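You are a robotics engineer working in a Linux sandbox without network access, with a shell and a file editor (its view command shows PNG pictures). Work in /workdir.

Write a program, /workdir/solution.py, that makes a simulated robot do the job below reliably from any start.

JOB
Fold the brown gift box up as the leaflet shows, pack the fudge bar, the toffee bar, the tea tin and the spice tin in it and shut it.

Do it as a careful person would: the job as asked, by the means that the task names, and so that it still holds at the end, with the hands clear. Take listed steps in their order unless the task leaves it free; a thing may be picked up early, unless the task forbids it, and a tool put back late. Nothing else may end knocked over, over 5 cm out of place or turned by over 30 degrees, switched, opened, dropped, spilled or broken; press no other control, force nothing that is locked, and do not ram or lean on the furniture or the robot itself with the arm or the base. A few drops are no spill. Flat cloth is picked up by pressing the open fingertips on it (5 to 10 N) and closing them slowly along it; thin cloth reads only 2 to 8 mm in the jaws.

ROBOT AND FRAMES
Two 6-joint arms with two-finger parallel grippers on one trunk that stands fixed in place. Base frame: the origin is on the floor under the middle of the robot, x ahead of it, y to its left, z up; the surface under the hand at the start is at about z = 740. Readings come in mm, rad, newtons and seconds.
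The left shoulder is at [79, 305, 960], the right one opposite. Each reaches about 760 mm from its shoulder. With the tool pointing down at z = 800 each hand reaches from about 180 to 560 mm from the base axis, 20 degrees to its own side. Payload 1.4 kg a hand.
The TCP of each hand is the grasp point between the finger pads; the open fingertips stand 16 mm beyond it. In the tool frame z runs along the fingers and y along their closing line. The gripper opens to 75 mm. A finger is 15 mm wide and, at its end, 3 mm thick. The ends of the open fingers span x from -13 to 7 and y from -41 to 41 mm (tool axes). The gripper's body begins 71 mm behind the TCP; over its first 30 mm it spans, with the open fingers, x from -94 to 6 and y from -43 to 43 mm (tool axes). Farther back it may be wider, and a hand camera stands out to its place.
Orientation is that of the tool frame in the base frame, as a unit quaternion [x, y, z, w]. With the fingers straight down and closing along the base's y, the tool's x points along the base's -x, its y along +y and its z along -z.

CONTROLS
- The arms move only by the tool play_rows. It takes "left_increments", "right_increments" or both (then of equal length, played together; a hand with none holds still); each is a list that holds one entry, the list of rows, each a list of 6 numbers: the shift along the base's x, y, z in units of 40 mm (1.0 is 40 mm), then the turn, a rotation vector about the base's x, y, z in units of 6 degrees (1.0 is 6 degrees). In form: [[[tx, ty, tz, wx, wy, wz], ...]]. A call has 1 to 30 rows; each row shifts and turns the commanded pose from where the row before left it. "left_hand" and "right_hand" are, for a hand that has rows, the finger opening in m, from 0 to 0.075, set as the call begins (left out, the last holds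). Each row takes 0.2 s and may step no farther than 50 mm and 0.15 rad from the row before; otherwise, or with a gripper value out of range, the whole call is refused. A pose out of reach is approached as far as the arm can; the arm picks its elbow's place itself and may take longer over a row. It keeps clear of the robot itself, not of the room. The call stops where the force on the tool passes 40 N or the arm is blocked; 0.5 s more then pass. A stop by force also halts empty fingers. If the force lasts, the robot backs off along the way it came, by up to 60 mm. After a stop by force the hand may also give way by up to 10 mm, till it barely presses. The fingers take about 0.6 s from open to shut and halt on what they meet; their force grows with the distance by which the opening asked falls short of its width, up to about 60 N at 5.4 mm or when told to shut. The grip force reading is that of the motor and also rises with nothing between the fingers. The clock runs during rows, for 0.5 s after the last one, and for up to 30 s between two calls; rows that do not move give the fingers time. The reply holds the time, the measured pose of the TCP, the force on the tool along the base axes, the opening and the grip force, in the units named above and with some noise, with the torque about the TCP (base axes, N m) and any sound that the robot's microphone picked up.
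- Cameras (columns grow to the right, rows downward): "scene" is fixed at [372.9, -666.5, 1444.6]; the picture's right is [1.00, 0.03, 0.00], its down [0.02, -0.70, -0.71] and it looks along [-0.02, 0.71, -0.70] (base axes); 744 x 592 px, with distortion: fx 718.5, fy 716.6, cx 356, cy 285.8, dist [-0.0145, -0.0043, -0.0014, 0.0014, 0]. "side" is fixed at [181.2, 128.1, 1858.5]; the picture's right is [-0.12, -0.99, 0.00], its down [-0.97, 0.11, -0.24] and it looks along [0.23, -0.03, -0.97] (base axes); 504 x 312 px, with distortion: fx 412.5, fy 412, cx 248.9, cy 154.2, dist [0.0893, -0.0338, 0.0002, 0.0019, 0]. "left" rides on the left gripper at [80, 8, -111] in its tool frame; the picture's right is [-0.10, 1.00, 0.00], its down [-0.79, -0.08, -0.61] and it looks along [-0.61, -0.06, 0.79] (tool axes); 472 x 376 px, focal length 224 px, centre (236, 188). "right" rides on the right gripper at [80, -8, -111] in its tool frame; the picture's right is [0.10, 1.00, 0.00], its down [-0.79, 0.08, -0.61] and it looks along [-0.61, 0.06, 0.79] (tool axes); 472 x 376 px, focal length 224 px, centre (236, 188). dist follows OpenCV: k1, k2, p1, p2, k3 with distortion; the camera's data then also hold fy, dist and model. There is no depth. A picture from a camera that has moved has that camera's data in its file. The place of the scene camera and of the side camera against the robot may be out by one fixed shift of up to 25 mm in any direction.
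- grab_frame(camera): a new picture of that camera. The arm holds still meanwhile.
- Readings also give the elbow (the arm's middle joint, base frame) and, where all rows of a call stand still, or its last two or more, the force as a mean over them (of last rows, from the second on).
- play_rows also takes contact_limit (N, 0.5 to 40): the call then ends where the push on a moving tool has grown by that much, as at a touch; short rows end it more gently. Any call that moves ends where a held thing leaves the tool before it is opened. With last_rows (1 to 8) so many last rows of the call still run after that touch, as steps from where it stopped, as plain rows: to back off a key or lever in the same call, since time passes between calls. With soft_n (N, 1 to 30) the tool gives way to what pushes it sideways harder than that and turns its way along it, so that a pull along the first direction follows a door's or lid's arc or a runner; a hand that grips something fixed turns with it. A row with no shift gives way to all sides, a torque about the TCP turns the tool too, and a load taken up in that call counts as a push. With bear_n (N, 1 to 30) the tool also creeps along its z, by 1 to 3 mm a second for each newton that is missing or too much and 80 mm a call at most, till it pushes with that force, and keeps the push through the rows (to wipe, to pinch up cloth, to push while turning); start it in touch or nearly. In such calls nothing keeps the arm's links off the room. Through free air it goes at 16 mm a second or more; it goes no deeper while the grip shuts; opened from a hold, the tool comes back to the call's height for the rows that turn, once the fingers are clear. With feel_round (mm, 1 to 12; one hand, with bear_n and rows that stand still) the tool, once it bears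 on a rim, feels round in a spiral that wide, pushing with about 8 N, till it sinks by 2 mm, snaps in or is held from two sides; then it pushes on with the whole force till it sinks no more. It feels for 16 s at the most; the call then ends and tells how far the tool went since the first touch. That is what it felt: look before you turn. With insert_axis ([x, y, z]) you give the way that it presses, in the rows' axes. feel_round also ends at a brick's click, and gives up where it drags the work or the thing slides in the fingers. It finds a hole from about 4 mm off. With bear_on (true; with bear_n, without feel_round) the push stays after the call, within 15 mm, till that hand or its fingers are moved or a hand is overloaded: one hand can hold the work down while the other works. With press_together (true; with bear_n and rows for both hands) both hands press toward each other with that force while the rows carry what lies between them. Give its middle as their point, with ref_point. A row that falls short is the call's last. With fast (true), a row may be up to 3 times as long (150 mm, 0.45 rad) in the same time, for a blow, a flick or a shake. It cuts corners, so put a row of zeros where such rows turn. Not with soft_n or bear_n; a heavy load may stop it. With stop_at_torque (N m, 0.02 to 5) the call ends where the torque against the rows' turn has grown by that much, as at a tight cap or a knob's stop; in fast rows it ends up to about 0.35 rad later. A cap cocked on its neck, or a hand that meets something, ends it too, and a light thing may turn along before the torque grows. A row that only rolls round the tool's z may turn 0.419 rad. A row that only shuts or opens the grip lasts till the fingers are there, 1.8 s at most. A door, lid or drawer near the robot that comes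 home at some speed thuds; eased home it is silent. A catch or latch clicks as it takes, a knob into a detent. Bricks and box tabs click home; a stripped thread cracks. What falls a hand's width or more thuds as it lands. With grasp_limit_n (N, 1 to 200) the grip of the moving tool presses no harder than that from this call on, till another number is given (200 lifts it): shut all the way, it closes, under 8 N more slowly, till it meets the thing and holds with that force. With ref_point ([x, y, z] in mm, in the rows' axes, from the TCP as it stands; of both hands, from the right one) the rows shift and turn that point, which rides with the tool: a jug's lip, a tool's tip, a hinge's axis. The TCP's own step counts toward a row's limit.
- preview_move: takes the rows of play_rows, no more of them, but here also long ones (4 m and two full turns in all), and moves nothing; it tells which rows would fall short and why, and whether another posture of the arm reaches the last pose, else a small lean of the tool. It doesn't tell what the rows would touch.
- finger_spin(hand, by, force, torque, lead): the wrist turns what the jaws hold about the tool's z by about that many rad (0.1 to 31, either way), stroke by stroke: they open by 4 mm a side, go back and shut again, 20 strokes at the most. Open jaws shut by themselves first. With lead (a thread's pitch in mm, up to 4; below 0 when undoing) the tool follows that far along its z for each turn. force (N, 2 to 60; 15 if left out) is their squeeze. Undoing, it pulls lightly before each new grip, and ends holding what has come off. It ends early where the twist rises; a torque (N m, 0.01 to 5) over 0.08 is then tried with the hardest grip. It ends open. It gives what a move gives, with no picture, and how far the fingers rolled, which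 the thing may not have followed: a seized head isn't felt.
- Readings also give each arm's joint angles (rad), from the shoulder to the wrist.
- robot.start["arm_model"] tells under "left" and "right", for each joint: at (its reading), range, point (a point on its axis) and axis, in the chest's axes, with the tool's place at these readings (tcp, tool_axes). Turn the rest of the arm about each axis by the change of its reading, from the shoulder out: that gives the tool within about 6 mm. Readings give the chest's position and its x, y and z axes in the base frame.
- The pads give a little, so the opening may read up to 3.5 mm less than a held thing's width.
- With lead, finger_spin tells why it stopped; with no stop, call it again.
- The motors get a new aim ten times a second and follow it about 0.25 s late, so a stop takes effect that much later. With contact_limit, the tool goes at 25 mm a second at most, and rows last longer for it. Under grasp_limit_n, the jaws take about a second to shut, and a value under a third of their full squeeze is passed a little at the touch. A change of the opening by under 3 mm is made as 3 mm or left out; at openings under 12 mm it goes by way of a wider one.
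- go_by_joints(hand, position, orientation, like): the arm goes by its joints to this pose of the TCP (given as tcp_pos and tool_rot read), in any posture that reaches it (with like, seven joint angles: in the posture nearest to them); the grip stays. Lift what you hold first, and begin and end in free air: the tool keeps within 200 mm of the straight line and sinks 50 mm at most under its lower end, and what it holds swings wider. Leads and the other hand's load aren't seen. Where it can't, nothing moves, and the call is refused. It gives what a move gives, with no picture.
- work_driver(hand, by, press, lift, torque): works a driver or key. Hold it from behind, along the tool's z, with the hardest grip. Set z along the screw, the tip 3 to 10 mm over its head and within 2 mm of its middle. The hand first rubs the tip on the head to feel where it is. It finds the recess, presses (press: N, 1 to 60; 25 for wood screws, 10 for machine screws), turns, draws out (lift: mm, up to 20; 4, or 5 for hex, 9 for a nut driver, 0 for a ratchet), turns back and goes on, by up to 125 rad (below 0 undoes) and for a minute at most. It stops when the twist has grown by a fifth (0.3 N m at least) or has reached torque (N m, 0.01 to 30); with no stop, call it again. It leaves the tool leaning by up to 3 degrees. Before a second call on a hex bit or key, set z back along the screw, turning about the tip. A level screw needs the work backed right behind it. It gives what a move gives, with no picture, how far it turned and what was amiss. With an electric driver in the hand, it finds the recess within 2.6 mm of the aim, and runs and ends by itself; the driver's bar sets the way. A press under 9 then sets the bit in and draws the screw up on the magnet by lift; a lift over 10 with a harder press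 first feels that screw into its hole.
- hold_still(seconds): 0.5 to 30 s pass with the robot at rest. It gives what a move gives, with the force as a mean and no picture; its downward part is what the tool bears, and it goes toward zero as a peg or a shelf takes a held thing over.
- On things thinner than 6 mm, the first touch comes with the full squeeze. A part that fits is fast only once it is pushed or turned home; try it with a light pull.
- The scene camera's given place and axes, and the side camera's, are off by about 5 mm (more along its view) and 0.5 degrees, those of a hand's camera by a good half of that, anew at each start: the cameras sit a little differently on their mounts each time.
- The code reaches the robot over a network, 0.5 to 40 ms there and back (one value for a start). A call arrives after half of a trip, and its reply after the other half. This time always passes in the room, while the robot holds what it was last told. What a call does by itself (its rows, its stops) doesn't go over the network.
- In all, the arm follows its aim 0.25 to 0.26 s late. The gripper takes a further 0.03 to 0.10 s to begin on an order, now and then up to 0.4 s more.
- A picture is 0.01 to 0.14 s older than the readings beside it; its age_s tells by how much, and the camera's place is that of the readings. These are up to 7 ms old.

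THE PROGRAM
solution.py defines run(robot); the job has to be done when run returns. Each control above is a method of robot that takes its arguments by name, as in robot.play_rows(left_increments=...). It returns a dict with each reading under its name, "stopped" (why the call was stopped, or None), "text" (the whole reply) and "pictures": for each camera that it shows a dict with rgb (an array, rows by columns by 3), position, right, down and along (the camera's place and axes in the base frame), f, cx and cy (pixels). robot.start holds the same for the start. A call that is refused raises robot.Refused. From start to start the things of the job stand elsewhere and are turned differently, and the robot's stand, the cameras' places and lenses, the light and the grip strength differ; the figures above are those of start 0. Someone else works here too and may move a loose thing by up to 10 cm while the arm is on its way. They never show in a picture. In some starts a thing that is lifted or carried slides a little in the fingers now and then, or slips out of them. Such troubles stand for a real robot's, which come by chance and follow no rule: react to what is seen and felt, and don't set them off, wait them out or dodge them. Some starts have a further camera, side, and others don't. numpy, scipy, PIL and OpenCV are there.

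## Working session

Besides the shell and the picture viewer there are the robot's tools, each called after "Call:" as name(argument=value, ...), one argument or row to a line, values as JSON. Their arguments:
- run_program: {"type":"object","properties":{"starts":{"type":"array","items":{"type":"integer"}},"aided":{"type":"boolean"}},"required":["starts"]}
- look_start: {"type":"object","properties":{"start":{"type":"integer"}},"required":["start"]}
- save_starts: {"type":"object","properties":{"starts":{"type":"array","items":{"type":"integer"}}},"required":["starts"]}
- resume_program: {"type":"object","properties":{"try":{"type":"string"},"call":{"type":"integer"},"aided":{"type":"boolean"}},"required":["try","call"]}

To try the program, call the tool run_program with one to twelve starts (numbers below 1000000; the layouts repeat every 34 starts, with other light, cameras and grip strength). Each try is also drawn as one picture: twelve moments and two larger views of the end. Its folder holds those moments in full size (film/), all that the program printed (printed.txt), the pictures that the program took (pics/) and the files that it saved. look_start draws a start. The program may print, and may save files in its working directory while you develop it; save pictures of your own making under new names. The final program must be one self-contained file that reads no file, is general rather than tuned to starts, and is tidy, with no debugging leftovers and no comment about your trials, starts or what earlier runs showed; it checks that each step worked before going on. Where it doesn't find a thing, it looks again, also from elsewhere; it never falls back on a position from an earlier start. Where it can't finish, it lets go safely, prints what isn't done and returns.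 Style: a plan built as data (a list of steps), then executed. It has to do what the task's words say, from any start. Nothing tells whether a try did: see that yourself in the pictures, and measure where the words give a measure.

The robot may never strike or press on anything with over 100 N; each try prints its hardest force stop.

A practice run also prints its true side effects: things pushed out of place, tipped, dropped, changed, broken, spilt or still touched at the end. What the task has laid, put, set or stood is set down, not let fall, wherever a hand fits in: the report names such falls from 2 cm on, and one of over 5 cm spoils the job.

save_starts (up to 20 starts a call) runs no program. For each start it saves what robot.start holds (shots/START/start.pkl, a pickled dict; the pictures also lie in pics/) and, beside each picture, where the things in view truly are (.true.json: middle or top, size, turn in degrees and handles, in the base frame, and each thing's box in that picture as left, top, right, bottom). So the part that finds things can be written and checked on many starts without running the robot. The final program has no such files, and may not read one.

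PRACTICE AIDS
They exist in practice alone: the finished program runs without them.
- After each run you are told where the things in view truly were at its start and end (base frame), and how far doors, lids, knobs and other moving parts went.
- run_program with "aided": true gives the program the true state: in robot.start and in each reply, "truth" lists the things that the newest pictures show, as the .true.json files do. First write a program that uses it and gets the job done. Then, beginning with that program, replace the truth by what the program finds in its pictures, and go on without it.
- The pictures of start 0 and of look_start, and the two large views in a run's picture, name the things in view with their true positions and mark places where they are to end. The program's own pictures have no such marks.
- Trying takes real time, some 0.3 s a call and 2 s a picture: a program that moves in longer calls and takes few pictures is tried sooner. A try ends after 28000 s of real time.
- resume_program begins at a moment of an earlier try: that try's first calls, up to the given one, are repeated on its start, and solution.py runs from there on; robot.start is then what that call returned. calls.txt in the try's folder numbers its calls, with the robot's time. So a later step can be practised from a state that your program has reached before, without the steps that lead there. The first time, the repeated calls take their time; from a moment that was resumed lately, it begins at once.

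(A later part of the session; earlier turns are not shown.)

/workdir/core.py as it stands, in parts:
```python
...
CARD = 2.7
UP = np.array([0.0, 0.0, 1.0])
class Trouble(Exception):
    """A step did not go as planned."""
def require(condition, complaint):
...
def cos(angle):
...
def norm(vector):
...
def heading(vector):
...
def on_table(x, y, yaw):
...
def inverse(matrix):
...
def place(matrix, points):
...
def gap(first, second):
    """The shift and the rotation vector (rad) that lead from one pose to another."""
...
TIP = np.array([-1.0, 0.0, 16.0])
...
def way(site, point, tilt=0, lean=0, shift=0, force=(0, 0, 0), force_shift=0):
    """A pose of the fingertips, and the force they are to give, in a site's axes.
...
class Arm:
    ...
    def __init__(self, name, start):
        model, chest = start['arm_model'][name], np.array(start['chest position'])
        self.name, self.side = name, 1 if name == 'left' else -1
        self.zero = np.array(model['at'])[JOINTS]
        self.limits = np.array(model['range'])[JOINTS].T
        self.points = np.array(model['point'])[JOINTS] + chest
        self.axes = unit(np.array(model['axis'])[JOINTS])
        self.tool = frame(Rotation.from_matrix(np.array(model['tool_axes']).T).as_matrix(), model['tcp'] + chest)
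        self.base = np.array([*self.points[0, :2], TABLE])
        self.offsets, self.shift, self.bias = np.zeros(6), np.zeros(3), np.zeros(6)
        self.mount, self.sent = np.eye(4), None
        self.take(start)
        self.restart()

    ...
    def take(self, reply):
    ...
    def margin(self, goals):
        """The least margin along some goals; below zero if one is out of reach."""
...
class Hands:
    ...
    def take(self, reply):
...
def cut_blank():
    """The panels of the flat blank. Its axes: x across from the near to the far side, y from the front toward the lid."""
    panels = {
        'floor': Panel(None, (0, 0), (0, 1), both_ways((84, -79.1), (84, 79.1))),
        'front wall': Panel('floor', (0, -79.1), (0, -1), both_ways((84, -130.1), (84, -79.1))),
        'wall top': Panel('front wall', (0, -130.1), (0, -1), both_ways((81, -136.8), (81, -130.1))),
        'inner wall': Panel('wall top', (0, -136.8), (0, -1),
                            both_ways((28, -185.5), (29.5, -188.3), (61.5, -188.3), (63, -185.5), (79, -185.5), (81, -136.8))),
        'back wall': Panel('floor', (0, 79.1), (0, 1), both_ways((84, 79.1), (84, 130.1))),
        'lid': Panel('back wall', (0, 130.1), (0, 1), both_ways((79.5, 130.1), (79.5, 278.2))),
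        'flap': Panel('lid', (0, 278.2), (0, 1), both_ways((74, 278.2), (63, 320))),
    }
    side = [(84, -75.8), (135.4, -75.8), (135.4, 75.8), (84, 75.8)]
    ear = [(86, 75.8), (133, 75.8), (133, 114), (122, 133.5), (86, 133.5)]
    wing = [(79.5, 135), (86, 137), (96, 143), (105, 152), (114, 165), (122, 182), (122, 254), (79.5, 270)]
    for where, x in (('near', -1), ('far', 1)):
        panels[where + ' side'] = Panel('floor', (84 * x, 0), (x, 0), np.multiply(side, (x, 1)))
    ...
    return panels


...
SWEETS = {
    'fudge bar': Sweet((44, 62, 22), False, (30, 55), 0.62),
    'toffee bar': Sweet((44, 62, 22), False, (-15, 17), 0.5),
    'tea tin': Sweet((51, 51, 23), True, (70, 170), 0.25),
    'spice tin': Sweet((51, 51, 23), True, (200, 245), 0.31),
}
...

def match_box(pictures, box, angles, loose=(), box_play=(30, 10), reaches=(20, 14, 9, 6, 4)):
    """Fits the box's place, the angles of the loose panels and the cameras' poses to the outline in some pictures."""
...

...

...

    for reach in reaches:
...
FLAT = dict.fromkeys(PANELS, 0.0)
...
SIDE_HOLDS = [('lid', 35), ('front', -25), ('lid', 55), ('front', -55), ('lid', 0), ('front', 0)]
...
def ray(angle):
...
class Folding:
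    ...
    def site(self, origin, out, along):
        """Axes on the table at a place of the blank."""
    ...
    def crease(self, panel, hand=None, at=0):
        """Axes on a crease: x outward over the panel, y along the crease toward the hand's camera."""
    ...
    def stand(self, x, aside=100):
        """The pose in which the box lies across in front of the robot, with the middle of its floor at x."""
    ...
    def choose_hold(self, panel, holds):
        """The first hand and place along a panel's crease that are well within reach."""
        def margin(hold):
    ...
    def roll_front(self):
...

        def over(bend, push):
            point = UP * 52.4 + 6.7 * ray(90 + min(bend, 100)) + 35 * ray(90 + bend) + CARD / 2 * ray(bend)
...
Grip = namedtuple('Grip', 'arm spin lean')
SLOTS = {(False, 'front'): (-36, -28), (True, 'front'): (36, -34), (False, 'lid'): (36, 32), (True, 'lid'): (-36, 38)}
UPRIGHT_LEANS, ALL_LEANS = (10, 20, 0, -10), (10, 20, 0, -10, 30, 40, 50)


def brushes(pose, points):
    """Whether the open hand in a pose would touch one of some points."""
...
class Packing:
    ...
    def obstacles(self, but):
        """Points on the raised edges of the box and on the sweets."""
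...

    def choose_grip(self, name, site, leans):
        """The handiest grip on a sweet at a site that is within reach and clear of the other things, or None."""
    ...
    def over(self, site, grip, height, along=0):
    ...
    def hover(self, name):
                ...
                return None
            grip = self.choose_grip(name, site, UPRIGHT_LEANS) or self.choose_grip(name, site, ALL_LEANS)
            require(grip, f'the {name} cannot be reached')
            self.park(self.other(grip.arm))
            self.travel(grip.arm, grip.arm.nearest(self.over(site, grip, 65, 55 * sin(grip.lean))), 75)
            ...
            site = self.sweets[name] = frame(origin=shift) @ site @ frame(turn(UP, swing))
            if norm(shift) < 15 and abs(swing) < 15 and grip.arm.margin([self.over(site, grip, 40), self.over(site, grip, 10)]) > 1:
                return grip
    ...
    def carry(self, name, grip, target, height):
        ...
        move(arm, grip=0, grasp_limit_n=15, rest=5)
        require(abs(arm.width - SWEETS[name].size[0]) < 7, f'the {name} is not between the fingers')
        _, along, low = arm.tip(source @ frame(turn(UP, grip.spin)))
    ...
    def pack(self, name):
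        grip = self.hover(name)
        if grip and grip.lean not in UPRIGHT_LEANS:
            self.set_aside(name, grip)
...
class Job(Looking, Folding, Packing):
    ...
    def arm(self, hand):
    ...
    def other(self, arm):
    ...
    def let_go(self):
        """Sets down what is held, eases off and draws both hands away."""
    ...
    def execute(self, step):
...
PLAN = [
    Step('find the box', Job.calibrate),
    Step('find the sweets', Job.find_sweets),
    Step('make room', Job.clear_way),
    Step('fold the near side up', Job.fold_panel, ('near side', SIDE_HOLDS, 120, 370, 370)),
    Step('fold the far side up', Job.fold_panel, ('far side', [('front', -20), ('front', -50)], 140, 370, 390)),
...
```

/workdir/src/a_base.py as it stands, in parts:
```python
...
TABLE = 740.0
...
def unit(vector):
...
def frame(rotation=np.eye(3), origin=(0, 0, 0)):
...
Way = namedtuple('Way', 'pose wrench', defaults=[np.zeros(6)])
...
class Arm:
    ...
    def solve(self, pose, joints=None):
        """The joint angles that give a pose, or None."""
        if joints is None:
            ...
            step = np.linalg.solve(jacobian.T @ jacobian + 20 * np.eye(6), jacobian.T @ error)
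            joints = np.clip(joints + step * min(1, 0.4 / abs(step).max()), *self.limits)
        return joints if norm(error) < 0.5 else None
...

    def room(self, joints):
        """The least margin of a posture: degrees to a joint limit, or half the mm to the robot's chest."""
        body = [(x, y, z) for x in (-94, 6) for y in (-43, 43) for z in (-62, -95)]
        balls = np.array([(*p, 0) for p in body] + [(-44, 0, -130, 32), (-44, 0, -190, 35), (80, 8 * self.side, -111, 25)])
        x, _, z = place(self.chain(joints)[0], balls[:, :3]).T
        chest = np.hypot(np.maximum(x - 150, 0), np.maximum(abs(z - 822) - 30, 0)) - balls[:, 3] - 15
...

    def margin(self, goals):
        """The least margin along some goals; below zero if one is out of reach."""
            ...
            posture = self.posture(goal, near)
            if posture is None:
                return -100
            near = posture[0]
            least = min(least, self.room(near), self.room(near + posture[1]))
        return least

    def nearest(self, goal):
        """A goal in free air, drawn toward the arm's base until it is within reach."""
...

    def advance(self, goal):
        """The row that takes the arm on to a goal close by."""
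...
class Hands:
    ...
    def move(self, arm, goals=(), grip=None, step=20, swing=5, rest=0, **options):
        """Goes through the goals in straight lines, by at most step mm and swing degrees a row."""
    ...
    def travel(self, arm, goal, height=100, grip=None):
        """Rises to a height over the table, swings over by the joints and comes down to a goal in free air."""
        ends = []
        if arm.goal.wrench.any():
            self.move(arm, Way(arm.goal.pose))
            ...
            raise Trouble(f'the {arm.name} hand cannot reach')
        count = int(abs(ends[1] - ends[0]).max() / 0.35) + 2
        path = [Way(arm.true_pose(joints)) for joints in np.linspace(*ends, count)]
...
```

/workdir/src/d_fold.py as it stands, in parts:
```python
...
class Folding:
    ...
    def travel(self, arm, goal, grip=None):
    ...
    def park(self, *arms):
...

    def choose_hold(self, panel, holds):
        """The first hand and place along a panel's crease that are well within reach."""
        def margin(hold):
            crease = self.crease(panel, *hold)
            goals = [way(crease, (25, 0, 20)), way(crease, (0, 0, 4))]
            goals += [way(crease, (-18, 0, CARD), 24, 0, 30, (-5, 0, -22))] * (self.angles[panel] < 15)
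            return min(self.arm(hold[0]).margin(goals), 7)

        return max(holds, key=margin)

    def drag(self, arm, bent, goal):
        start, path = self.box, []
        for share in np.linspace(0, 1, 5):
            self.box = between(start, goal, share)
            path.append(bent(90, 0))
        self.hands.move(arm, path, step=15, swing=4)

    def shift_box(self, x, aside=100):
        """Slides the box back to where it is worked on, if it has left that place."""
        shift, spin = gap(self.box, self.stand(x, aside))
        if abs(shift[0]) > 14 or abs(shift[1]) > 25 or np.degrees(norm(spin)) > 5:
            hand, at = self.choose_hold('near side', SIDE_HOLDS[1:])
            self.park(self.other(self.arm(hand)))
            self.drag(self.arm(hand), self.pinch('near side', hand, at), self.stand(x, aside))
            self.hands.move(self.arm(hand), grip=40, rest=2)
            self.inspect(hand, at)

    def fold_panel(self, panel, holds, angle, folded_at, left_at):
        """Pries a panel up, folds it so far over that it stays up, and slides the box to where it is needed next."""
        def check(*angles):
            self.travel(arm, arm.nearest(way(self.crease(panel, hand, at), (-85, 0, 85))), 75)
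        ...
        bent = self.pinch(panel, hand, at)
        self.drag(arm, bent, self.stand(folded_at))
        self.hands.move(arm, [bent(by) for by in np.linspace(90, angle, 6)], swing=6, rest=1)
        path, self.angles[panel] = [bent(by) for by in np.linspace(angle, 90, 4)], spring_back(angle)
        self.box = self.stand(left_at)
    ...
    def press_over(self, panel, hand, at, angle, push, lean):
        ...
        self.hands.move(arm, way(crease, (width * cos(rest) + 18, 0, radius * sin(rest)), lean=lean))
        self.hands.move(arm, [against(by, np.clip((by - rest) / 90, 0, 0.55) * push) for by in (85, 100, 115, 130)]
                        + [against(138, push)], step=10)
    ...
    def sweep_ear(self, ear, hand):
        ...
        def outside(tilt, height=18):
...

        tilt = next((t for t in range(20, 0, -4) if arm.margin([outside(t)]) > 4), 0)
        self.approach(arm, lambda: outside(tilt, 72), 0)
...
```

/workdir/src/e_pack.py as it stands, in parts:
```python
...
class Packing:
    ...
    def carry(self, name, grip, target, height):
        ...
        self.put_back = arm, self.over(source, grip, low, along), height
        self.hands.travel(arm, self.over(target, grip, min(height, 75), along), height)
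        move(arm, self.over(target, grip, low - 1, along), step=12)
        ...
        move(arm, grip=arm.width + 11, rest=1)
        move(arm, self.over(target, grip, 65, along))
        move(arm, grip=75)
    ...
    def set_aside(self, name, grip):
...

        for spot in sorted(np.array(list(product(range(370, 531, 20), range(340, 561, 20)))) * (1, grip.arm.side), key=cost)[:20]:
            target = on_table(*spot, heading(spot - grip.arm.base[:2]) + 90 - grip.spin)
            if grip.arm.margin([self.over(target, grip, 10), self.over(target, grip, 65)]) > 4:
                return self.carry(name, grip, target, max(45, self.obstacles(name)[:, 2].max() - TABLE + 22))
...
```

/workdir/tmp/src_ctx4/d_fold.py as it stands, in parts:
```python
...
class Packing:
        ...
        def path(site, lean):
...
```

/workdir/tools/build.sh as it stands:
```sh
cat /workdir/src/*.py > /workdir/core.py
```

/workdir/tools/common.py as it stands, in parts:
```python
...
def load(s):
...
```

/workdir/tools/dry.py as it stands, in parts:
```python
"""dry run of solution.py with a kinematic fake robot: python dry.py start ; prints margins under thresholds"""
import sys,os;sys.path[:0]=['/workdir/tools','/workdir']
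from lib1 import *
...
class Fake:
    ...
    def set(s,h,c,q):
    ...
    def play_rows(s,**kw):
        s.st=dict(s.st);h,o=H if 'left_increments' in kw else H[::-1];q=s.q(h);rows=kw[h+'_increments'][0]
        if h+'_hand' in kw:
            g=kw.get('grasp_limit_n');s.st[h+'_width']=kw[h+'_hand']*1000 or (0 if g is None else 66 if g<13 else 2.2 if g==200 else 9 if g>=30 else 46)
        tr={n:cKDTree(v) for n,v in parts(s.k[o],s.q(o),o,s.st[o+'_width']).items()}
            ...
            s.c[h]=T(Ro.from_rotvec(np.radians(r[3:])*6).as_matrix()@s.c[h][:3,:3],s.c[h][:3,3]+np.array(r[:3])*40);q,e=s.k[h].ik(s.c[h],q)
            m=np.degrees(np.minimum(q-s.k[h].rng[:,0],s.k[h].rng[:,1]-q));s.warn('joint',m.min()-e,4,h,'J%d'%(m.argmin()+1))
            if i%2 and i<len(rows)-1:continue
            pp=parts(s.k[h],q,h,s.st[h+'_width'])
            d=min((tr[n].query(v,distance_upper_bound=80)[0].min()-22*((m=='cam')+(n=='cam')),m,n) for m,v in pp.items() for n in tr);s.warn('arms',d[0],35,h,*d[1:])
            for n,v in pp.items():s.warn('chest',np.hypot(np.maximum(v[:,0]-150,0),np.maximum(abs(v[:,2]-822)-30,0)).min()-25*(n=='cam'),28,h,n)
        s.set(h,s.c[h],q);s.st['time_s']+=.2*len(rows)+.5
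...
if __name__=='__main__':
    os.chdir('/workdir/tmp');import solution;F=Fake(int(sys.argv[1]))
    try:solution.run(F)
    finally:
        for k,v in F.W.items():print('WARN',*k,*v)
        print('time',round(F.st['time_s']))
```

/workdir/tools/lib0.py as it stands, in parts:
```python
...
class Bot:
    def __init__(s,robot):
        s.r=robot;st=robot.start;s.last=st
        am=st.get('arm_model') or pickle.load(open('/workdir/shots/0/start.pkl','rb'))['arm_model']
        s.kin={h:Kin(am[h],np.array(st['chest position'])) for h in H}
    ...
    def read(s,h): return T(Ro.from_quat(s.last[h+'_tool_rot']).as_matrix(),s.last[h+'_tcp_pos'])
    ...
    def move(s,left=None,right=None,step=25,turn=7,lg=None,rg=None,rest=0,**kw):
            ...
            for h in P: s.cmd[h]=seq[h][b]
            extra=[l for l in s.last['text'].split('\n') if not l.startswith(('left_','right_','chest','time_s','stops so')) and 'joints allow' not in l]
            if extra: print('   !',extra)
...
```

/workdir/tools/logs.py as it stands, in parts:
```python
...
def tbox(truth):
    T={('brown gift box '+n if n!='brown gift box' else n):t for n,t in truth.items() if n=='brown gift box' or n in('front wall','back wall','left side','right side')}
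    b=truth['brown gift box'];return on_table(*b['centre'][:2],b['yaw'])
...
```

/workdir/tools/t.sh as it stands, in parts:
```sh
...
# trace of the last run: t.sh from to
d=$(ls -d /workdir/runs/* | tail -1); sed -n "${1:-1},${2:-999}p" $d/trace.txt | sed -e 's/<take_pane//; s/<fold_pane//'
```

```bash
cd /workdir; cp tools/dev.py tools/dev_old.py; cat > tools/dev.py <<'E'
"""development harness round core.py: trace.txt (all calls), sum.txt (steps, looks), log.pkl (looks), ck_N.pkl (before step N)"""
import sys,os,pickle,traceback;sys.path[:0]=['/workdir/tools','/workdir']
import numpy as np,core
from core import *
DRY=sys.argv[0].endswith('dry.py')
ab=lambda n:{'floor':'-','front wall':'FW','back wall':'BW','wall top':'wt','inner wall':'iw','lid':'lid','flap':'flap'}.get(n) or ''.join(w[0] for w in n.split())
fi=lambda v:','.join('%d'%round(x) for x in v)
def caller():
    f=sys._getframe();o=[]
    while f:
        if f.f_code.co_filename.endswith(('core.py','solution.py')) and f.f_code.co_name not in('move','run','execute','travel'):o.append(f.f_code.co_name[:8]+(':%d'%f.f_lineno if not o else ''))
        f=f.f_back
    return '<'.join(o[:1+(o[0][:4] in('appr','park','insp'))]) if o else ''
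class Spy:
    def __init__(s,robot):
        s.r=robot;s.start=dict(robot.start);s.Refused=robot.Refused;s.truth={};s.log=[];s.errs=[];s.n=0;s.note(robot.start);s.last=robot.start;s.job=None;s.prev={}
        s.tr=open('trace.txt','w',buffering=1);s.su=open('sum.txt','w',buffering=1)
        s.start.setdefault('arm_model',pickle.load(open('/workdir/shots/0/start.pkl','rb'))['arm_model'])
    def say(s,*a):print(*a,file=s.tr);print(*a,file=s.su)
    def note(s,r):
        for t in r.get('truth',[]): s.truth[t['name'].replace('brown gift box ','')]=t
    def angles(s):
        m=s.job.mirror
        return {**FLAT,**{n.replace('lid ','').replace('right','far' if m>0 else 'near').replace('left','near' if m>0 else 'far'):t['now'] for n,t in s.truth.items() if 'now' in t}}
    def box(s):
        b=s.truth['brown gift box'];return s.job.G@on_table(*b['centre'][:2],b['yaw'])@np.diag([s.job.mirror,1,1,1])
    def state(s):
        if 'brown gift box' not in s.truth:return ''
        b=s.truth['brown gift box'];B=s.box();D={'B':(*map(int,B[:2,3]),int(heading(B[:,0])),b['tilt'])}
        D.update({ab(n):round(a) for n,a in s.angles().items()})
        D.update({n[:3]:(*map(int,place(s.job.G,s.truth[n]['centre'])),s.truth[n]['tilt']) for n in SWEETS if n in s.truth})
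        ch={k:v for k,v in D.items() if np.abs(np.subtract(v,s.prev.get(k,0))).max()>2.5};s.prev.update(ch)
        return ' '.join(f'{k}:{v}'.replace(' ','') for k,v in ch.items())
    def play_rows(s,**k):
        r=s.r.play_rows(**k);s.n+=1;s.note(r);s.last=r;h='left' if 'left_increments' in k else 'right'
        a=[x for x in s.job.hands.arms if x.name==h][0];a.take(r);e=place(a.pose,TIP)-place(a.goal.pose,TIP)
        s.errs.append((h,a.aim,a.joints,a.sense,a.bias,a.goal.wrench,caller()))
        extra=[l[:150] for l in r['text'].split('\n') if not l.startswith(('left_','right_','chest','time_s','stops so')) and 'joints allow' not in l]
        line=f"{s.n} {caller()} {h[0]} e{fi(e)} F{fi(r[h+'_contact_force'])} w{r[h+'_width']:.0f}",s.state(),*extra
        s.say(*line) if extra else print(*line,file=s.tr)
        return r
    def grab_frame(s,camera):
        r=s.r.grab_frame(camera=camera);s.n+=1;s.note(r);s.data=r['pictures'][camera];return r
    def go_by_joints(s,**k):s.n+=1;s.last=s.r.go_by_joints(**k);return s.last
    def hold_still(s,**k):s.n+=1;s.last=s.r.hold_still(**k);s.note(s.last);return s.last
class Dev(Job):
    crutch=False
    def __init__(s,robot):
        spy=Spy(robot);spy.job=s;s.G=np.eye(4);super().__init__(spy)
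    def picture(s,arm=None):
        p=super().picture(arm);R=s.robot
        R.log.append(dict(n=R.n,who=caller(),data=R.data,pose=p.pose,play=p.play,arm=arm and arm.name,joints=arm and arm.joints,read=arm and arm.read,box=s.box,angles=dict(s.angles),truth=dict(R.truth),G=s.G));return p
    def look(s,arm,guesses=()):
        R=s.robot
        if DRY:
            for g in guesses:
                s.angles.update(min(g,key=lambda b:sum(abs(s.angles[k]-v-(35 if 'ear' in k and s.angles[k]==0 else 0)+(15 if g[0][k]==4 else 0)) for k,v in b.items())))
            return
        old=s.box
        try:super().look(arm,guesses)
        finally:
            names=list(dict.fromkeys(k for g in guesses for k in g[0]));e=R.log[-1];e['guesses']=guesses
            if 'brown gift box' in R.truth:
                A=R.angles();d,w=gap(R.box(),s.box);e.update(tbox=R.box(),tangles=A);bad=norm(d)>4 or abs(w[2])>.04 or any(abs(s.angles[k]-A[k])>6 for k in names)
                line=f'   look {R.n} {caller()} err {fi([*d[:2],np.degrees(w[2])])}',*[f'{ab(k)} {s.angles[k]:.0f}/{A[k]:.0f}' for k in names]
                R.say(*line,'VISION') if bad else print(*line,file=R.tr)
                if s.crutch and bad:
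                    s.angles.update({k:A[k] for k in names})
                    if norm(d)>6 or abs(w[2])>.05:s.box=R.box()
            else:print(f'   look {R.n} {caller()} moved {fi(gap(old,s.box)[0][:2])}',*[f'{ab(k)} {s.angles[k]:.0f}' for k in names],file=R.tr)
    def spot_sweets(s,picture,names,*a):
        if DRY:return []
        left=super().spot_sweets(picture,names,*a);R=s.robot;R.log[-1]['sweets']=list(names)
        print('   spot',R.n,*[n[:3]+(' -' if n in left else ' '+fi((s.sweets[n][:3,3]-(place(s.G,R.truth[n]['centre']) if n in R.truth else 0))[:2])) for n in names],file=R.tr);return left
def go(robot,resume=None,until=99,crutch=False):
    j=Dev(robot);R=j.robot;first=0;core.print=lambda *a:R.say('!!',R.n,*a)
    if resume:
        first=resume[1];d,j.hands.arms,R.n,R.truth=pickle.load(open('/workdir/runs/%s/ck_%d.pkl'%resume,'rb'));j.__dict__.update(d)
        if DRY:
            for a in j.hands.arms:robot.set(a.name,a.command,a.aim)
    j.crutch=crutch
    try:
        for i,step in list(enumerate(PLAN))[first:until]:
            if DRY and i==0:
                j.mirror=np.sign(cos(R.truth['brown gift box']['yaw']));j.box=R.box();j.scene=np.eye(4);j.sweets={n:on_table(*R.truth[n]['centre'][:2],R.truth[n]['yaw']+90) for n in SWEETS};continue
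            if not DRY and i>first:
                j.hands.take(R.hold_still(seconds=.5))
                pickle.dump(({k:v for k,v in j.__dict__.items() if k not in('robot','hands')},j.hands.arms,R.n,R.truth),open(f'ck_{i}.pkl','wb'))
            n=R.n;A0=R.angles();ok=j.execute(step)
            if i==0 and ok and R.truth:j.G=j.box@inverse(R.box());R.say('gauge',fi([*(j.box[:2,3]-R.truth['brown gift box']['centre'][:2]),heading(j.G[:,0])]),'mirror',j.mirror,*[fi(np.degrees(a.offsets))+'/'+fi(a.shift) for a in j.hands.arms])
            A=R.angles();R.say(f"== {i} {step.title.replace('the ','')} {n}-{R.n} t{R.last['time_s']:.0f}",*[f'{ab(k)}:{A[k]:.0f}' for k in A if abs(A[k]-A0[k])>3])
            if not ok:break
        else:
            if until>=len(PLAN):j.let_go();R.say('DONE',*[f'{ab(k)}:{a:.0f}' for k,a in R.angles().items() if abs(a-90)>3 and k!='floor'])
    except Exception:R.say(traceback.format_exc()[-700:])
    finally:
        if not DRY:pickle.dump(dict(log=R.log,errs=R.errs),open('log.pkl','wb'))
E
cat > solution.py <<'E'
import sys; sys.path.insert(0,'/workdir/tools')
import dev
def run(robot):dev.go(robot,crutch=True)
E
python - <<'E'
s=open('/workdir/tools/dry.py').read()
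s=s.replace("(0 if g is None else 66 if g<13 else 2.2 if g==200 else 9 if g>=30 else 46)","(66 if g<13 else 47 if g<30 else 2.2 if dev.caller()[:5] in('pinch','raise') else 0)")
s=s.replace("        for k,v in F.W.items():print('WARN',*k,*v)\n        print('time',round(F.st['time_s']))","        print(sys.argv[1],*[l.strip() for l in open('sum.txt') if l[:2]!='=='],round(F.st['time_s']),*[' '.join(map(str,(*k,*v))) for k,v in F.W.items()],sep=' | ')")
s=s.replace("d[0],35,h","d[0],25,h").replace("(n=='cam'),28,h","(n=='cam'),20,h").replace("m.min()-e,4,h","m.min()-e,1.5,h")
open('/workdir/tools/dry.py','w').write(s)
E
time python tools/dry.py 13;python tools/dry.py 23
```

```text
13 | !! 77 fold the near side up: the left hand cannot reach | !! 93 fold the near side up: the left hand cannot reach | !! 109 fold the near side up: the left hand cannot reach | !! 125 fold the near side up: the left hand cannot reach | 189
23 | !! 67 fold the near side up: the right hand cannot reach | !! 83 fold the near side up: the right hand cannot reach | !! 99 fold the near side up: the right hand cannot reach | !! 115 fold the near side up: the right hand cannot reach | 173
real	0m7.455s
user	0m7.447s
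sys	0m0.100s
```

```bash
cd /workdir; grep -B4 -m1 '!!' tmp/trace.txt; cat > tmp/r1.py <<'E'
import sys;sys.path[:0]=['/workdir/tools','/workdir']
from core import *
from common import load
class R:start=load(13)[0]
j=Job(R)
for panel,holds in(('near side',SIDE_HOLDS),('far side',[('front',-20)]),('near wing',[('lid',218)])):
  for hand,at in holds:
    o=[]
    for x in(350,370,385):
        j.box=j.stand(x);c=j.crease(panel,hand,at)
        o.append([max(by for by in range(90,150,2) if by==90 or j.arm(hand).margin([way(c,r*ray(b),b-90,0,force=(0,0,-4)) for b in(90,by)])>2) for r in(4,25,35)])
    print(panel,hand,at,o)
E
python tmp/r1.py
```

```text
64 pinch:799 r e-3,-1,-4 F0,1,-1 w75 
65 pinch:800 r e4,-1,0 F0,1,-1 w2 
66 pinch:801 r e1,-3,-10 F0,1,-1 w2 
67 drag:822 r e0,1,1 F0,1,-1 w2 
!! 67 fold the near side up: the right hand cannot reach
near side lid 35 [[118, 116, 114], [114, 112, 110], [112, 108, 108]]
near side front -25 [[140, 136, 134], [136, 132, 132], [134, 130, 128]]
near side lid 55 [[122, 120, 118], [118, 116, 114], [116, 112, 112]]
near side front -55 [[142, 138, 136], [138, 134, 132], [136, 132, 130]]
near side lid 0 [[110, 108, 106], [106, 104, 102], [102, 100, 100]]
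near side front 0 [[138, 134, 132], [134, 132, 130], [132, 128, 128]]
far side front -20 [[148, 148, 148], [148, 148, 148], [148, 148, 148]]
near wing lid 218 [[138, 136, 134], [136, 132, 130], [132, 130, 128]]
```

```bash
cd /workdir; python - <<'E'
s=open('/workdir/src/d_fold.py').read()
s=s.replace("""        self.drag(arm, bent, self.stand(folded_at))
""","""        self.drag(arm, bent, self.stand(folded_at))
        angle = next((by for by in range(angle, 90, -3) if arm.margin([bent(90), bent(by)]) > 3), 90)
""")
s=s.replace("for by in (85, 100, 115, 130)]","for by in (min(rest, 80), 85, 100, 115, 130)]")
open('/workdir/src/d_fold.py','w').write(s)
E
sh tools/build.sh; time python tools/dry.py 13;python tools/dry.py 23
```

```text
13 | DONE FW:-0 wt:-0 iw:-0 BW:-0 lid:0 flap:0 ns:-0 nw:0 nfe:-0 nbe:0 fs:-0 fw:0 ffe:-0 fbe:0 | 653
23 | !! 311 pack the toffee bar: the toffee bar cannot be reached | !! 319 pack the toffee bar: the toffee bar cannot be reached | !! 327 pack the toffee bar: the toffee bar cannot be reached | !! 335 pack the toffee bar: the toffee bar cannot be reached | 531
real	0m21.934s
user	0m22.052s
sys	0m0.080s
```

```bash
cd /workdir; python - <<'E'
s=open('/workdir/src/e_pack.py').read()
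s=s.replace("UPRIGHT_LEANS, ALL_LEANS = (10, 20, 0, -10), (10, 20, 0, -10, 30, 40, 50)\n","""

def fits_box(name, spin, lean):
    \"\"\"Whether a sweet that is gripped this way can be set down between the walls.\"\"\"
    return -10 <= lean <= 20 and (SWEETS[name].round or spin % 180 == 0)
""")
i=s.index('    def choose_grip');j=s.index('    def over(')
s=s[:i]+'''    def choose_grip(self, name, site):
        """The handiest grip on a sweet at a site that is within reach and clear of the other things."""
        points, options = self.obstacles(name), []
        for arm, spin, lean in product(self.hands.arms, range(0, 360, 15 if SWEETS[name].round else 90), range(-30, 61, 10)):
            toward = arm.base - site[:3, 3]
            twisted = abs((heading(site[:, 1]) + spin - heading(toward) + 180) % 360 - 180)
            if twisted < 125 and norm(toward) < 530 + 5 * abs(lean):
                awkward = 200 * (not fits_box(name, spin, lean)) + 30 * (not fits_box(name, spin, 0))
                options.append((norm(toward) / 8 + abs(lean - 10) + twisted / 8 + awkward, Grip(arm, spin, lean)))
        for _, grip in sorted(options, key=lambda option: option[0]):
            path = [self.over(site, grip, height) for height in (35, 10)]
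            if not brushes(path[1].pose, points) and grip.arm.margin(path) > 4:
                return grip
        raise Trouble(f'the {name} cannot be reached')

'''+s[j:]
s=s.replace("""            grip = self.choose_grip(name, site, UPRIGHT_LEANS) or self.choose_grip(name, site, ALL_LEANS)
            require(grip, f'the {name} cannot be reached')
""","            grip = self.choose_grip(name, site)\n")
s=s.replace("grip, 40)","grip, 35)").replace("grip.lean not in UPRIGHT_LEANS","not fits_box(name, *grip[1:])").replace("SWEETS[name].size[0])","SWEETS[name].size[grip.spin % 180 == 90])")
open('/workdir/src/e_pack.py','w').write(s)
E
sh tools/build.sh; cat > tmp/r2.py <<'E'
import sys,time;sys.path[:0]=['/workdir/tools','/workdir']
from core import *
from common import load
for s in range(34):
    class R:start,T=load(s)
    j=Job(R);b=R.T['brown gift box'];j.mirror=np.sign(cos(b['yaw']));j.box=on_table(*b['centre'][:2],b['yaw'])@np.diag([j.mirror,1,1,1])
    j.sweets={n:on_table(*R.T[n]['centre'][:2],R.T[n]['yaw']+90) for n in SWEETS};o=[]
    for n in SWEETS:
        try:
            g=j.choose_grip(n,j.sweets[n])
            if not fits_box(n,*g[1:]) or g.lean<0:o.append('%s %s%d/%d'%(n[:3],g.arm.name[0],g.spin,g.lean))
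        except Trouble:o.append(n+' NONE')
    h=j.choose_hold('near side',SIDE_HOLDS)
    if h!=SIDE_HOLDS[0] or j.arm(h[0]).margin([way(j.crease('near side',*h),(-18,0,CARD),24,0,30,(-5,0,-22))])<7:o.append((h,round(j.arm(h[0]).margin([way(j.crease('near side',*h),(-18,0,CARD),24,0,30,(-5,0,-22))]))))
    if o:print(s,*o,end=' | ')
E
python tmp/r2.py
```

```text
0 fud l180/30 | 1 tea l210/30 spi r165/40 | 6 (('front', -25), 30) | 7 (('front', -25), 8) | 9 (('front', -25), 23) | 11 (('front', -25), 21) | 12 tof r90/40 (('front', -25), 15) | 13 fud l0/30 | 15 tea l30/30 (('lid', 35), -100) | 17 (('front', -25), 15) | 21 spi r315/40 (('lid', 35), -100) | 23 tof r270/30 | 24 tof l0/-10 (('front', -25), 24) | 25 fud l90/30 tof r0/40 | 26 (('front', -25), 15) | 28 (('front', -55), 11) | 29 (('front', -55), 2) | 30 spi r240/40 (('front', -25), 19) | 33 tof r0/40 (('front', -25), 24) | 
```

```bash
cd /workdir; sed -n 3,40p runs/020_start32/solution.py | cut -c1-220; cut -c1-170 runs/020_start32/out.txt | head -14
```

```text
def run(robot):
    b=CBot(robot,'/workdir/runs/004_start32/cal.pkl')
    b.B=B0=tbox(b,742.5)
    b.go(tip(b.B,[0,-250,150],[0,0,-1],[1,0,0]))
    for name,z,x,w,F in(('vert open',[0,0,-1],[1,.7,0],75,15),('pitch open',[-.5,-.35,-1],[1,.7,0],75,10),('pitch shut',[-.5,-.35,-1],[1,.7,0],0,10),('vert shut',[0,0,-1],[1,.7,0],0,10),('roll shut',[0,-.6,-1],[1,0,0],0,
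        dr=lambda Y,Z:tip(B0,[0,Y,Z],z,x,(5,0,16))
        b.go(right=dr(50,40),rg=w);b.go(right=dr(50,15));b.trim('right');b.go(right=dr(50,2),step=4)
        b.F['right']=np.array([0,0,-F*1.]);b.go(right=dr(50,2))
        for Y in(80,20):
            b.go(right=dr(Y,2),step=6);print(name,Y,ap(inv(B0)@b.true('right'),[5,0,16]),B0[:3,:3].T@b.last['right_contact_force'],b.angles())
        b.F['right']*=0;b.go(right=dr(20,30))
vert open 80 [-1.  60.4  0.9] [-1.2 -7.5  9.5] box[392.0, 17.0, 741.0] y170.0 t0 
vert open 20 [ 2.5 53.7  2.1] [ 0.5  7.8 13.7] box[392.0, 17.0, 741.0] y170.0 t0 
pitch open 80 [ 2.9 67.7  2. ] [-1.6 -4.6  4.7] box[392.0, 14.0, 741.0] y170.0 t0 
pitch open 20 [ 5.3 50.6  1.8] [ 3.7 11.7 21.6] box[395.0, 25.0, 741.0] y170.0 t0 
pitch shut 80 [ 2.6 65.1  0.8] [-0.5 -5.1  3.7] box[393.0, 18.0, 741.0] y170.0 t0 
pitch shut 20 [ 5.2 61.2 -0.6] [ 5.3  9.9 21.1] box[393.0, 17.0, 741.0] y170.0 t0 
vert shut 80 [-0.9 57.6  0.2] [-3.3 -6.7  7.8] box[395.0, 18.0, 741.0] y170.0 t0 
vert shut 20 [ 1.8 51.3  0.5] [ 0.9  7.2 10.3] box[395.0, 18.0, 741.0] y170.0 t0 
roll shut 80 [ 0.7 71.6 -0.7] [-1.1 -6.2  6.1] box[392.0, 7.0, 741.0] y170.0 t0 
roll shut 20 [ 0.6 41.5 -1.7] [ 2.6  8.1 17.3] box[399.0, 31.0, 741.0] y170.0 t0 
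```

```bash
cd /workdir; python - <<'E'
s=open('/workdir/src/d_fold.py').read()
i=s.index('    def choose_hold');j=s.index('    def drag(')
s=s[:i]+'''    def choose_hold(self, panel, holds):
        """The first hand and place along a panel's crease that are well within reach; draws the box nearer if there are none."""
        def margin(hold):
            crease = self.crease(panel, *hold)
            goals = [way(crease, (25, 0, 20)), way(crease, (0, 0, 4))]
            goals += [way(crease, (-18, 0, CARD), 24, 0, 30, (-5, 0, -22))] * int(self.angles[panel] < 15)
            return min(self.arm(hold[0]).margin(goals), 7)

        for _ in range(4):
            if max(map(margin, holds)) > 3:
                return max(holds, key=margin)
            self.draw_near()
        raise Trouble(f'the {panel} is out of reach')

    def draw_near(self):
        """Slides the box some way toward the robot with fingertips that press on its floor."""
        spots = place(self.box, list(product((-45, 0, 45), (-35, 10, 55))))
        arm, spot = min(product(self.hands.arms, spots), key=lambda pair: abs(norm(pair[1] - pair[0].base) - 380))
        site = on_table(*spot[:2], heading(spot - arm.base) + 90)
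        toward = unit(self.stand(385)[:3, 3] - self.box[:3, 3]) @ site[:3, :3]
        lean = next((by for by in range(10, 50, 10) if arm.margin([way(site, (0, 0, 30), lean=by)]) > 8), 50)
        self.park(self.other(arm))
        self.travel(arm, way(site, (0, 0, 25), lean=lean), 0)
        self.hands.move(arm, [way(site, toward * far + UP * height, lean=lean, force=toward * pull - UP * press) for far, height, pull, press
                              in ((0, 5, 0, 0), (0, 5, 0, 7), (10, 5, 4.5, 7), (80, 5, 4.5, 7), (80, 5, 0, 0), (80, 30, 0, 0))], step=8)
        self.box = frame(origin=site[:3, :3] @ toward * 75) @ self.box
        self.travel(arm, way(site, (0, 90, 110), lean=10))
        self.look(arm)

'''+s[j:]
open('/workdir/src/d_fold.py','w').write(s)
E
sh tools/build.sh; cat > tools/dryall.sh <<'E'
#!/bin/sh
cd /workdir; for s in "$@"; do echo $s; done | xargs -P2 -n1 python tools/dry.py | sed 's/DONE[^|]*/ok /' | cut -c1-330
E
sed -i "s#os.chdir('/workdir/tmp')#os.makedirs('/workdir/tmp/dry'+sys.argv[1],exist_ok=True);os.chdir('/workdir/tmp/dry'+sys.argv[1])#" tools/dry.py; export OMP_NUM_THREADS=1; time sh tools/dryall.sh $(seq 0 33)
```

```text
0 | ok | 641 | pry:783 chest 13 left finger
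1 | ok | 646
3 | ok | 618 | hover:1138 chest 16 right finger | carry:1153 chest 14 right finger | carry:1154 chest 13 right finger
2 | ok | 619
4 | ok | 604 | approach:766<fold_pan arms 1 right j5 finger | approach:766<fold_pan chest 20 right finger | pry:779 arms 2 right j5 finger | pry:779 chest 18 right finger | pry:780 arms 20 right j5 finger | pry:780 chest 16 right finger | pry:783 chest 13 right finger | pry:784 chest 19 right cam | pry:790 arms 20 right j5 finge
5 | ok | 622
6 | ok | 626
7 | ok | 599
9 | ok | 614
8 | ok | 630
10 | ok | 607
11 | ok | 628
12 | !! 302 pack the toffee bar: the toffee bar is not between the fingers | !! 317 pack the toffee bar: the toffee bar is not between the fingers | !! 332 pack the toffee bar: the toffee bar is not between the fingers | !! 347 pack the toffee bar: the toffee bar is not between the fingers | 559
13 | ok | 653
15 | ^^^^^^^^^^^^^^^^^ | File "/workdir/core.py", line 860, in fold_panel | hand, at = self.choose_hold(panel, holds) | ~~~~~~~~~~~~~~~~^^^^^^^^^^^^^^ | File "/workdir/core.py", line 818, in choose_hold | self.draw_near() | ~~~~~~~~~~~~~~^^ | File "/workdir/core.py", line 823, in draw_near | spots = place(self.box, list(product(
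14 | ok | 610
16 | ok | 636
17 | ok | 619 | pry:783 chest 8 left finger | pry:784 chest 20 left finger
18 | ok | 623
19 | ok | 598
21 | ^^^^^^^^^^^^^^^^^ | File "/workdir/core.py", line 860, in fold_panel | hand, at = self.choose_hold(panel, holds) | ~~~~~~~~~~~~~~~~^^^^^^^^^^^^^^ | File "/workdir/core.py", line 818, in choose_hold | self.draw_near() | ~~~~~~~~~~~~~~^^ | File "/workdir/core.py", line 823, in draw_near | spots = place(self.box, list(product(
20 | ok | 640
22 | ok | 611
23 | !! 317 pack the toffee bar: the toffee bar is not between the fingers | !! 332 pack the toffee bar: the toffee bar is not between the fingers | !! 347 pack the toffee bar: the toffee bar is not between the fingers | !! 362 pack the toffee bar: the toffee bar is not between the fingers | 585
24 | !! 41 make room: there is no room for the toffee bar | !! 53 make room: there is no room for the toffee bar | !! 65 make room: there is no room for the toffee bar | !! 77 make room: there is no room for the toffee bar | 123
26 | !! 2 make room: the right hand cannot reach | !! 7 make room: the right hand cannot reach | !! 12 make room: the right hand cannot reach | !! 17 make room: the right hand cannot reach | 22 | let_go:1233 joint 1 right J4
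25 | !! 338 pack the fudge bar: the fudge bar is not between the fingers | !! 352 pack the fudge bar: the fudge bar is not between the fingers | !! 366 pack the fudge bar: the fudge bar is not between the fingers | !! 380 pack the fudge bar: the fudge bar is not between the fingers | 616
27 | ok | 602
29 | ^^^^^^^^^^^^^^^^^ | File "/workdir/core.py", line 860, in fold_panel | hand, at = self.choose_hold(panel, holds) | ~~~~~~~~~~~~~~~~^^^^^^^^^^^^^^ | File "/workdir/core.py", line 818, in choose_hold | self.draw_near() | ~~~~~~~~~~~~~~^^ | File "/workdir/core.py", line 823, in draw_near | spots = place(self.box, list(product(
28 | ok | 614
30 | ok | 625
31 | ok | 622
32 | ok | 600
33 | !! 27 make room: the right hand cannot reach | !! 37 make room: the right hand cannot reach | !! 47 make room: the right hand cannot reach | !! 57 make room: the right hand cannot reach | 80
real	5m42.550s
user	11m14.455s
sys	0m2.855s
```

```bash
cd /workdir; python - <<'E'
s=open('/workdir/src/d_fold.py').read()
s=s.replace("(-35, 10, 55))))","(-35, 10, 55), [0])))")
s=s.replace("""            goals += [way(crease, (-18, 0, CARD), 24, 0, 30, (-5, 0, -22))] * int(self.angles[panel] < 15)
            return min(self.arm(hold[0]).margin(goals), 7)
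""","""            if self.angles[panel] < 15:
                goals += [way(crease, (-18, 0, CARD), roll, 0, 34, (-6, 0, -22)) for roll in (-8, 24)]
            return min(arm.margin(goals), (80 + arm.side * crease[1, 3]) / 4, 7)
""").replace("            crease = self.crease(panel, *hold)\n","            arm, crease = self.arm(hold[0]), self.crease(panel, *hold)\n")
open('/workdir/src/d_fold.py','w').write(s)
s=open('/workdir/tools/dry.py').read()
s=s.replace("47 if g<30","(61 if sys._getframe(3).f_locals['grip'].spin%180==90 and 'bar' in sys._getframe(3).f_locals['name'] else 47) if g<30")
open('/workdir/tools/dry.py','w').write(s)
s=open('/workdir/tools/dev.py').read()
s=s.replace("    def spot_sweets(","    def choose_grip(s,name,site):\n        g=super().choose_grip(name,site);print('   grip',name,fi(site[:2,3]),g.arm.name,*g[1:],file=s.robot.tr);return g\n    def spot_sweets(")
open('/workdir/tools/dev.py','w').write(s)
E
sh tools/build.sh; export OMP_NUM_THREADS=1; sh tools/dryall.sh 24 26 33 4 15 21 29 17; for s in 24 26 33; do grep -B6 -m1 '!!' tmp/dry$s/trace.txt; done
```

```text
26 | !! 2 make room: the right hand cannot reach | !! 7 make room: the right hand cannot reach | !! 12 make room: the right hand cannot reach | !! 17 make room: the right hand cannot reach | 22 | let_go:1234 joint 1 right J4
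24 | !! 41 make room: there is no room for the toffee bar | !! 53 make room: there is no room for the toffee bar | !! 65 make room: there is no room for the toffee bar | !! 77 make room: there is no room for the toffee bar | 123
33 | !! 27 make room: the right hand cannot reach | !! 37 make room: the right hand cannot reach | !! 47 make room: the right hand cannot reach | !! 57 make room: the right hand cannot reach | 80
4 | ok | 613
15 | ok | 639
29 | ok | 621
21 | ok | 626
17 | ok | 619 | pry:783 chest 8 left finger | pry:784 chest 20 left finger
35 carry:1161 l e-5,2,-6 F0,0,0 w47 
36 carry:1163 l e-5,2,-6 F0,0,0 w58 
37 carry:1164 l e2,6,10 F0,0,0 w58 
38 carry:1165 l e2,6,10 F0,0,0 w75 
   grip toffee bar 227,3 left 0 -10
40 hover:1139 l e-4,0,-5 F0,0,0 w75 
!! 41 make room: there is no room for the toffee bar
== 1 find sweets 0-1 t0
2 park:760<clear_wa l e0,0,1 F0,0,1 w75 B:(348,-187,34,0) fud:(336,348,751,0) tof:(555,-441,751,0) tea:(432,145,751,0) spi:(475,-520,751,0)
!! 2 make room: the right hand cannot reach
22 carry:1161 l e-4,0,-5 F0,1,0 w47 
23 carry:1163 l e-4,0,-5 F0,1,0 w58 
24 carry:1164 l e2,4,10 F0,1,0 w58 
25 carry:1165 l e2,4,10 F0,1,0 w75 
   grip toffee bar 212,-143 right 0 40
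27 park:760<hover l e1,-2,3 F0,1,0 w75 
!! 27 make room: the right hand cannot reach
```

```bash
cd /workdir; python - <<'E'
s=open('/workdir/src/a_base.py').read()
s=s.replace("joints = np.clip(joints + step * min(1, 0.4 / abs(step).max()), *self.limits)","joints = joints + step * min(1, 0.4 / abs(step).max())")
s=s.replace('"""The joint angles that give a pose, or None."""','"""The joint angles that give a pose, regardless of their limits, or None."""')
i=s.index('    def nearest');j=s.index('    def advance')
s=s[:i]+'''    def around(self, pose):
        """A pose and more and more distant stand-ins for it, toward and away from the arm's base."""
        inward = unit((self.base - pose[:3, 3]) * (1, 1, 0))
        return [Way(frame(origin=inward * back) @ pose) for back in sorted(range(200, -100, -10), key=abs)]

    def nearest(self, goal):
        """The goal nearest to one in free air that is within reach."""
        return next((each for each in self.around(goal.pose) if self.margin([each]) > 2.5), goal)

    def aloft(self, pose, height, near):
        """A posture over a pose, with the fingertips at least at a height over the table. The wrist may pitch."""
        for goal in self.around(frame(origin=UP * max(0, TABLE + height - place(pose, TIP)[2])) @ pose):
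            posture = self.posture(goal, near)
            if posture:
                joints = np.clip(posture[0], self.limits[0] + 0.06, self.limits[1] - 0.06)
                if (abs(joints - posture[0]) < (0.05, 0.05, 0.02, 0.6, 0.05, 0.2)).all() and self.room(joints) > 1:
                    return joints
        raise Trouble(f'the {self.name} hand cannot reach')

'''+s[j:]
s=s.replace("""        if posture is None:
            raise Trouble(f'the {self.name} hand cannot reach')
        joints, load = posture
""","""        require(posture and (abs(posture[0] - np.clip(posture[0], *self.limits)) < 0.03).all(), f'the {self.name} hand cannot reach')
        joints, load = posture
""")
i=s.index('        ends = []\n');j=s.index('        count = int(abs(ends[1]')
s=s[:i]+'''        ends = arm.aloft(arm.goal.pose, height, arm.aim), arm.aloft(goal.pose, height, None)
        if arm.goal.wrench.any():
            self.move(arm, Way(arm.goal.pose))
'''+s[j:]
open('/workdir/src/a_base.py','w').write(s)
s=open('/workdir/src/e_pack.py').read()
s=s.replace("-10 <= lean <= 20","0 <= lean <= 20").replace("self.over(target, grip, 65)]) > 4","self.over(target, grip, 45)]) > 4")
s=s.replace("self.hands.travel(arm, self.over(target, grip, min(height, 75), along), height)","self.hands.travel(arm, arm.nearest(self.over(target, grip, min(height, 75), along)), height)")
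s=s.replace("move(arm, self.over(target, grip, 65, along))","move(arm, [self.over(target, grip, 35, along), arm.nearest(self.over(target, grip, 65, along))])")
open('/workdir/src/e_pack.py','w').write(s)
E
sh tools/build.sh; export OMP_NUM_THREADS=1; sh tools/dryall.sh 24 26 33 12 23 25 13 0; python -c "
import pickle,numpy as np;print(np.degrees(pickle.load(open('shots/0/start.pkl','rb'))['arm_model']['left']['range']).round().tolist())"
```

```text
24 | !! 41 make room: there is no room for the toffee bar | !! 53 make room: there is no room for the toffee bar | !! 65 make room: there is no room for the toffee bar | !! 77 make room: there is no room for the toffee bar | 124
26 | ok | 612 | pry:788 chest 6 right finger | pry:789 chest 17 right finger
33 | ok | 638 | carry:1159 chest 10 right finger | carry:1160 chest 0 right finger | carry:1161 chest 6 right finger | hover:1144 chest 14 right finger
12 | ok | 613
23 | ok | 641
25 | ok | 641
13 | ok | 655
0 | ok | 644 | pry:788 chest 13 left finger
[[-148.0, 173.0], [-88.0, 118.0], [0.0, 0.0], [2.0, 175.0], [-88.0, 88.0], [2.0, 178.0], [-118.0, 118.0]]
```

```bash
cd /workdir; python - <<'E'
s=open('/workdir/src/a_base.py').read()
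s=s.replace("def room(self, joints):","def room(self, joints, opening=75):")
s=s.replace("for z in (-62, -95)]\n","for z in (-62, -95)]\n        body += [(x, way * (opening / 2 + y), z) for x, y, z in ((0, 3, 16), (6, 26, -44), (-90, 26, -48)) for way in (-1, 1)]\n".replace('way','sign'))
s=s.replace("def margin(self, goals):","def margin(self, goals, opening=75):").replace("self.room(near), self.room(near + posture[1]))","self.room(near, opening), self.room(near + posture[1], opening))")
open('/workdir/src/a_base.py','w').write(s)
s=open('/workdir/src/d_fold.py').read()
s=s.replace("arm.margin([outside(t)])","arm.margin([outside(t)], 0)").replace("bent(by)]) > 3","bent(by)], 0) > 3")
open('/workdir/src/d_fold.py','w').write(s)
s=open('/workdir/src/e_pack.py').read()
s=s.replace("""        for spot in sorted(np.array(list(product(range(370, 531, 20), range(340, 561, 20)))) * (1, grip.arm.side), key=cost)[:20]:
            target = on_table(*spot, heading(spot - grip.arm.base[:2]) + 90 - grip.spin)
""","""        spots = np.array(list(product(range(370, 531, 20), range(340, 561, 20)))) * (1, grip.arm.side)
        for spot, swing in product(sorted(spots, key=cost)[:20], (90, 0, 180)):
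            target = on_table(*spot, heading(spot - grip.arm.base[:2]) + swing - grip.spin)
""")
open('/workdir/src/e_pack.py','w').write(s)
E
sh tools/build.sh; export OMP_NUM_THREADS=1; sh tools/dryall.sh 24 26 33 0 3 17
```

```text
26 | ok | 612 | pry:789 chest 6 right finger | pry:790 chest 17 right finger
24 | ok | 676
33 | ok | 657
0 | ok | 644 | pry:789 chest 13 left finger
3 | ok | 624
17 | ok | 621 | pry:789 chest 8 left finger | pry:790 chest 20 left finger
```

```bash
cd /workdir; python - <<'E'
s=open('/workdir/src/d_fold.py').read()
s=s.replace("roll, 0, 34, (-6, 0, -22)) for roll in (-8, 24)]","roll, 0, 37 - roll / 3, (-roll / 5, 0, -22)) for roll in (-3, 24)]")
open('/workdir/src/d_fold.py','w').write(s)
E
sh tools/build.sh; export OMP_NUM_THREADS=1; sh tools/dryall.sh 26 0 17 4
```

```text
26 | ok | 621
0 | ok | 668
17 | ok | 645
4 | ok | 616
```

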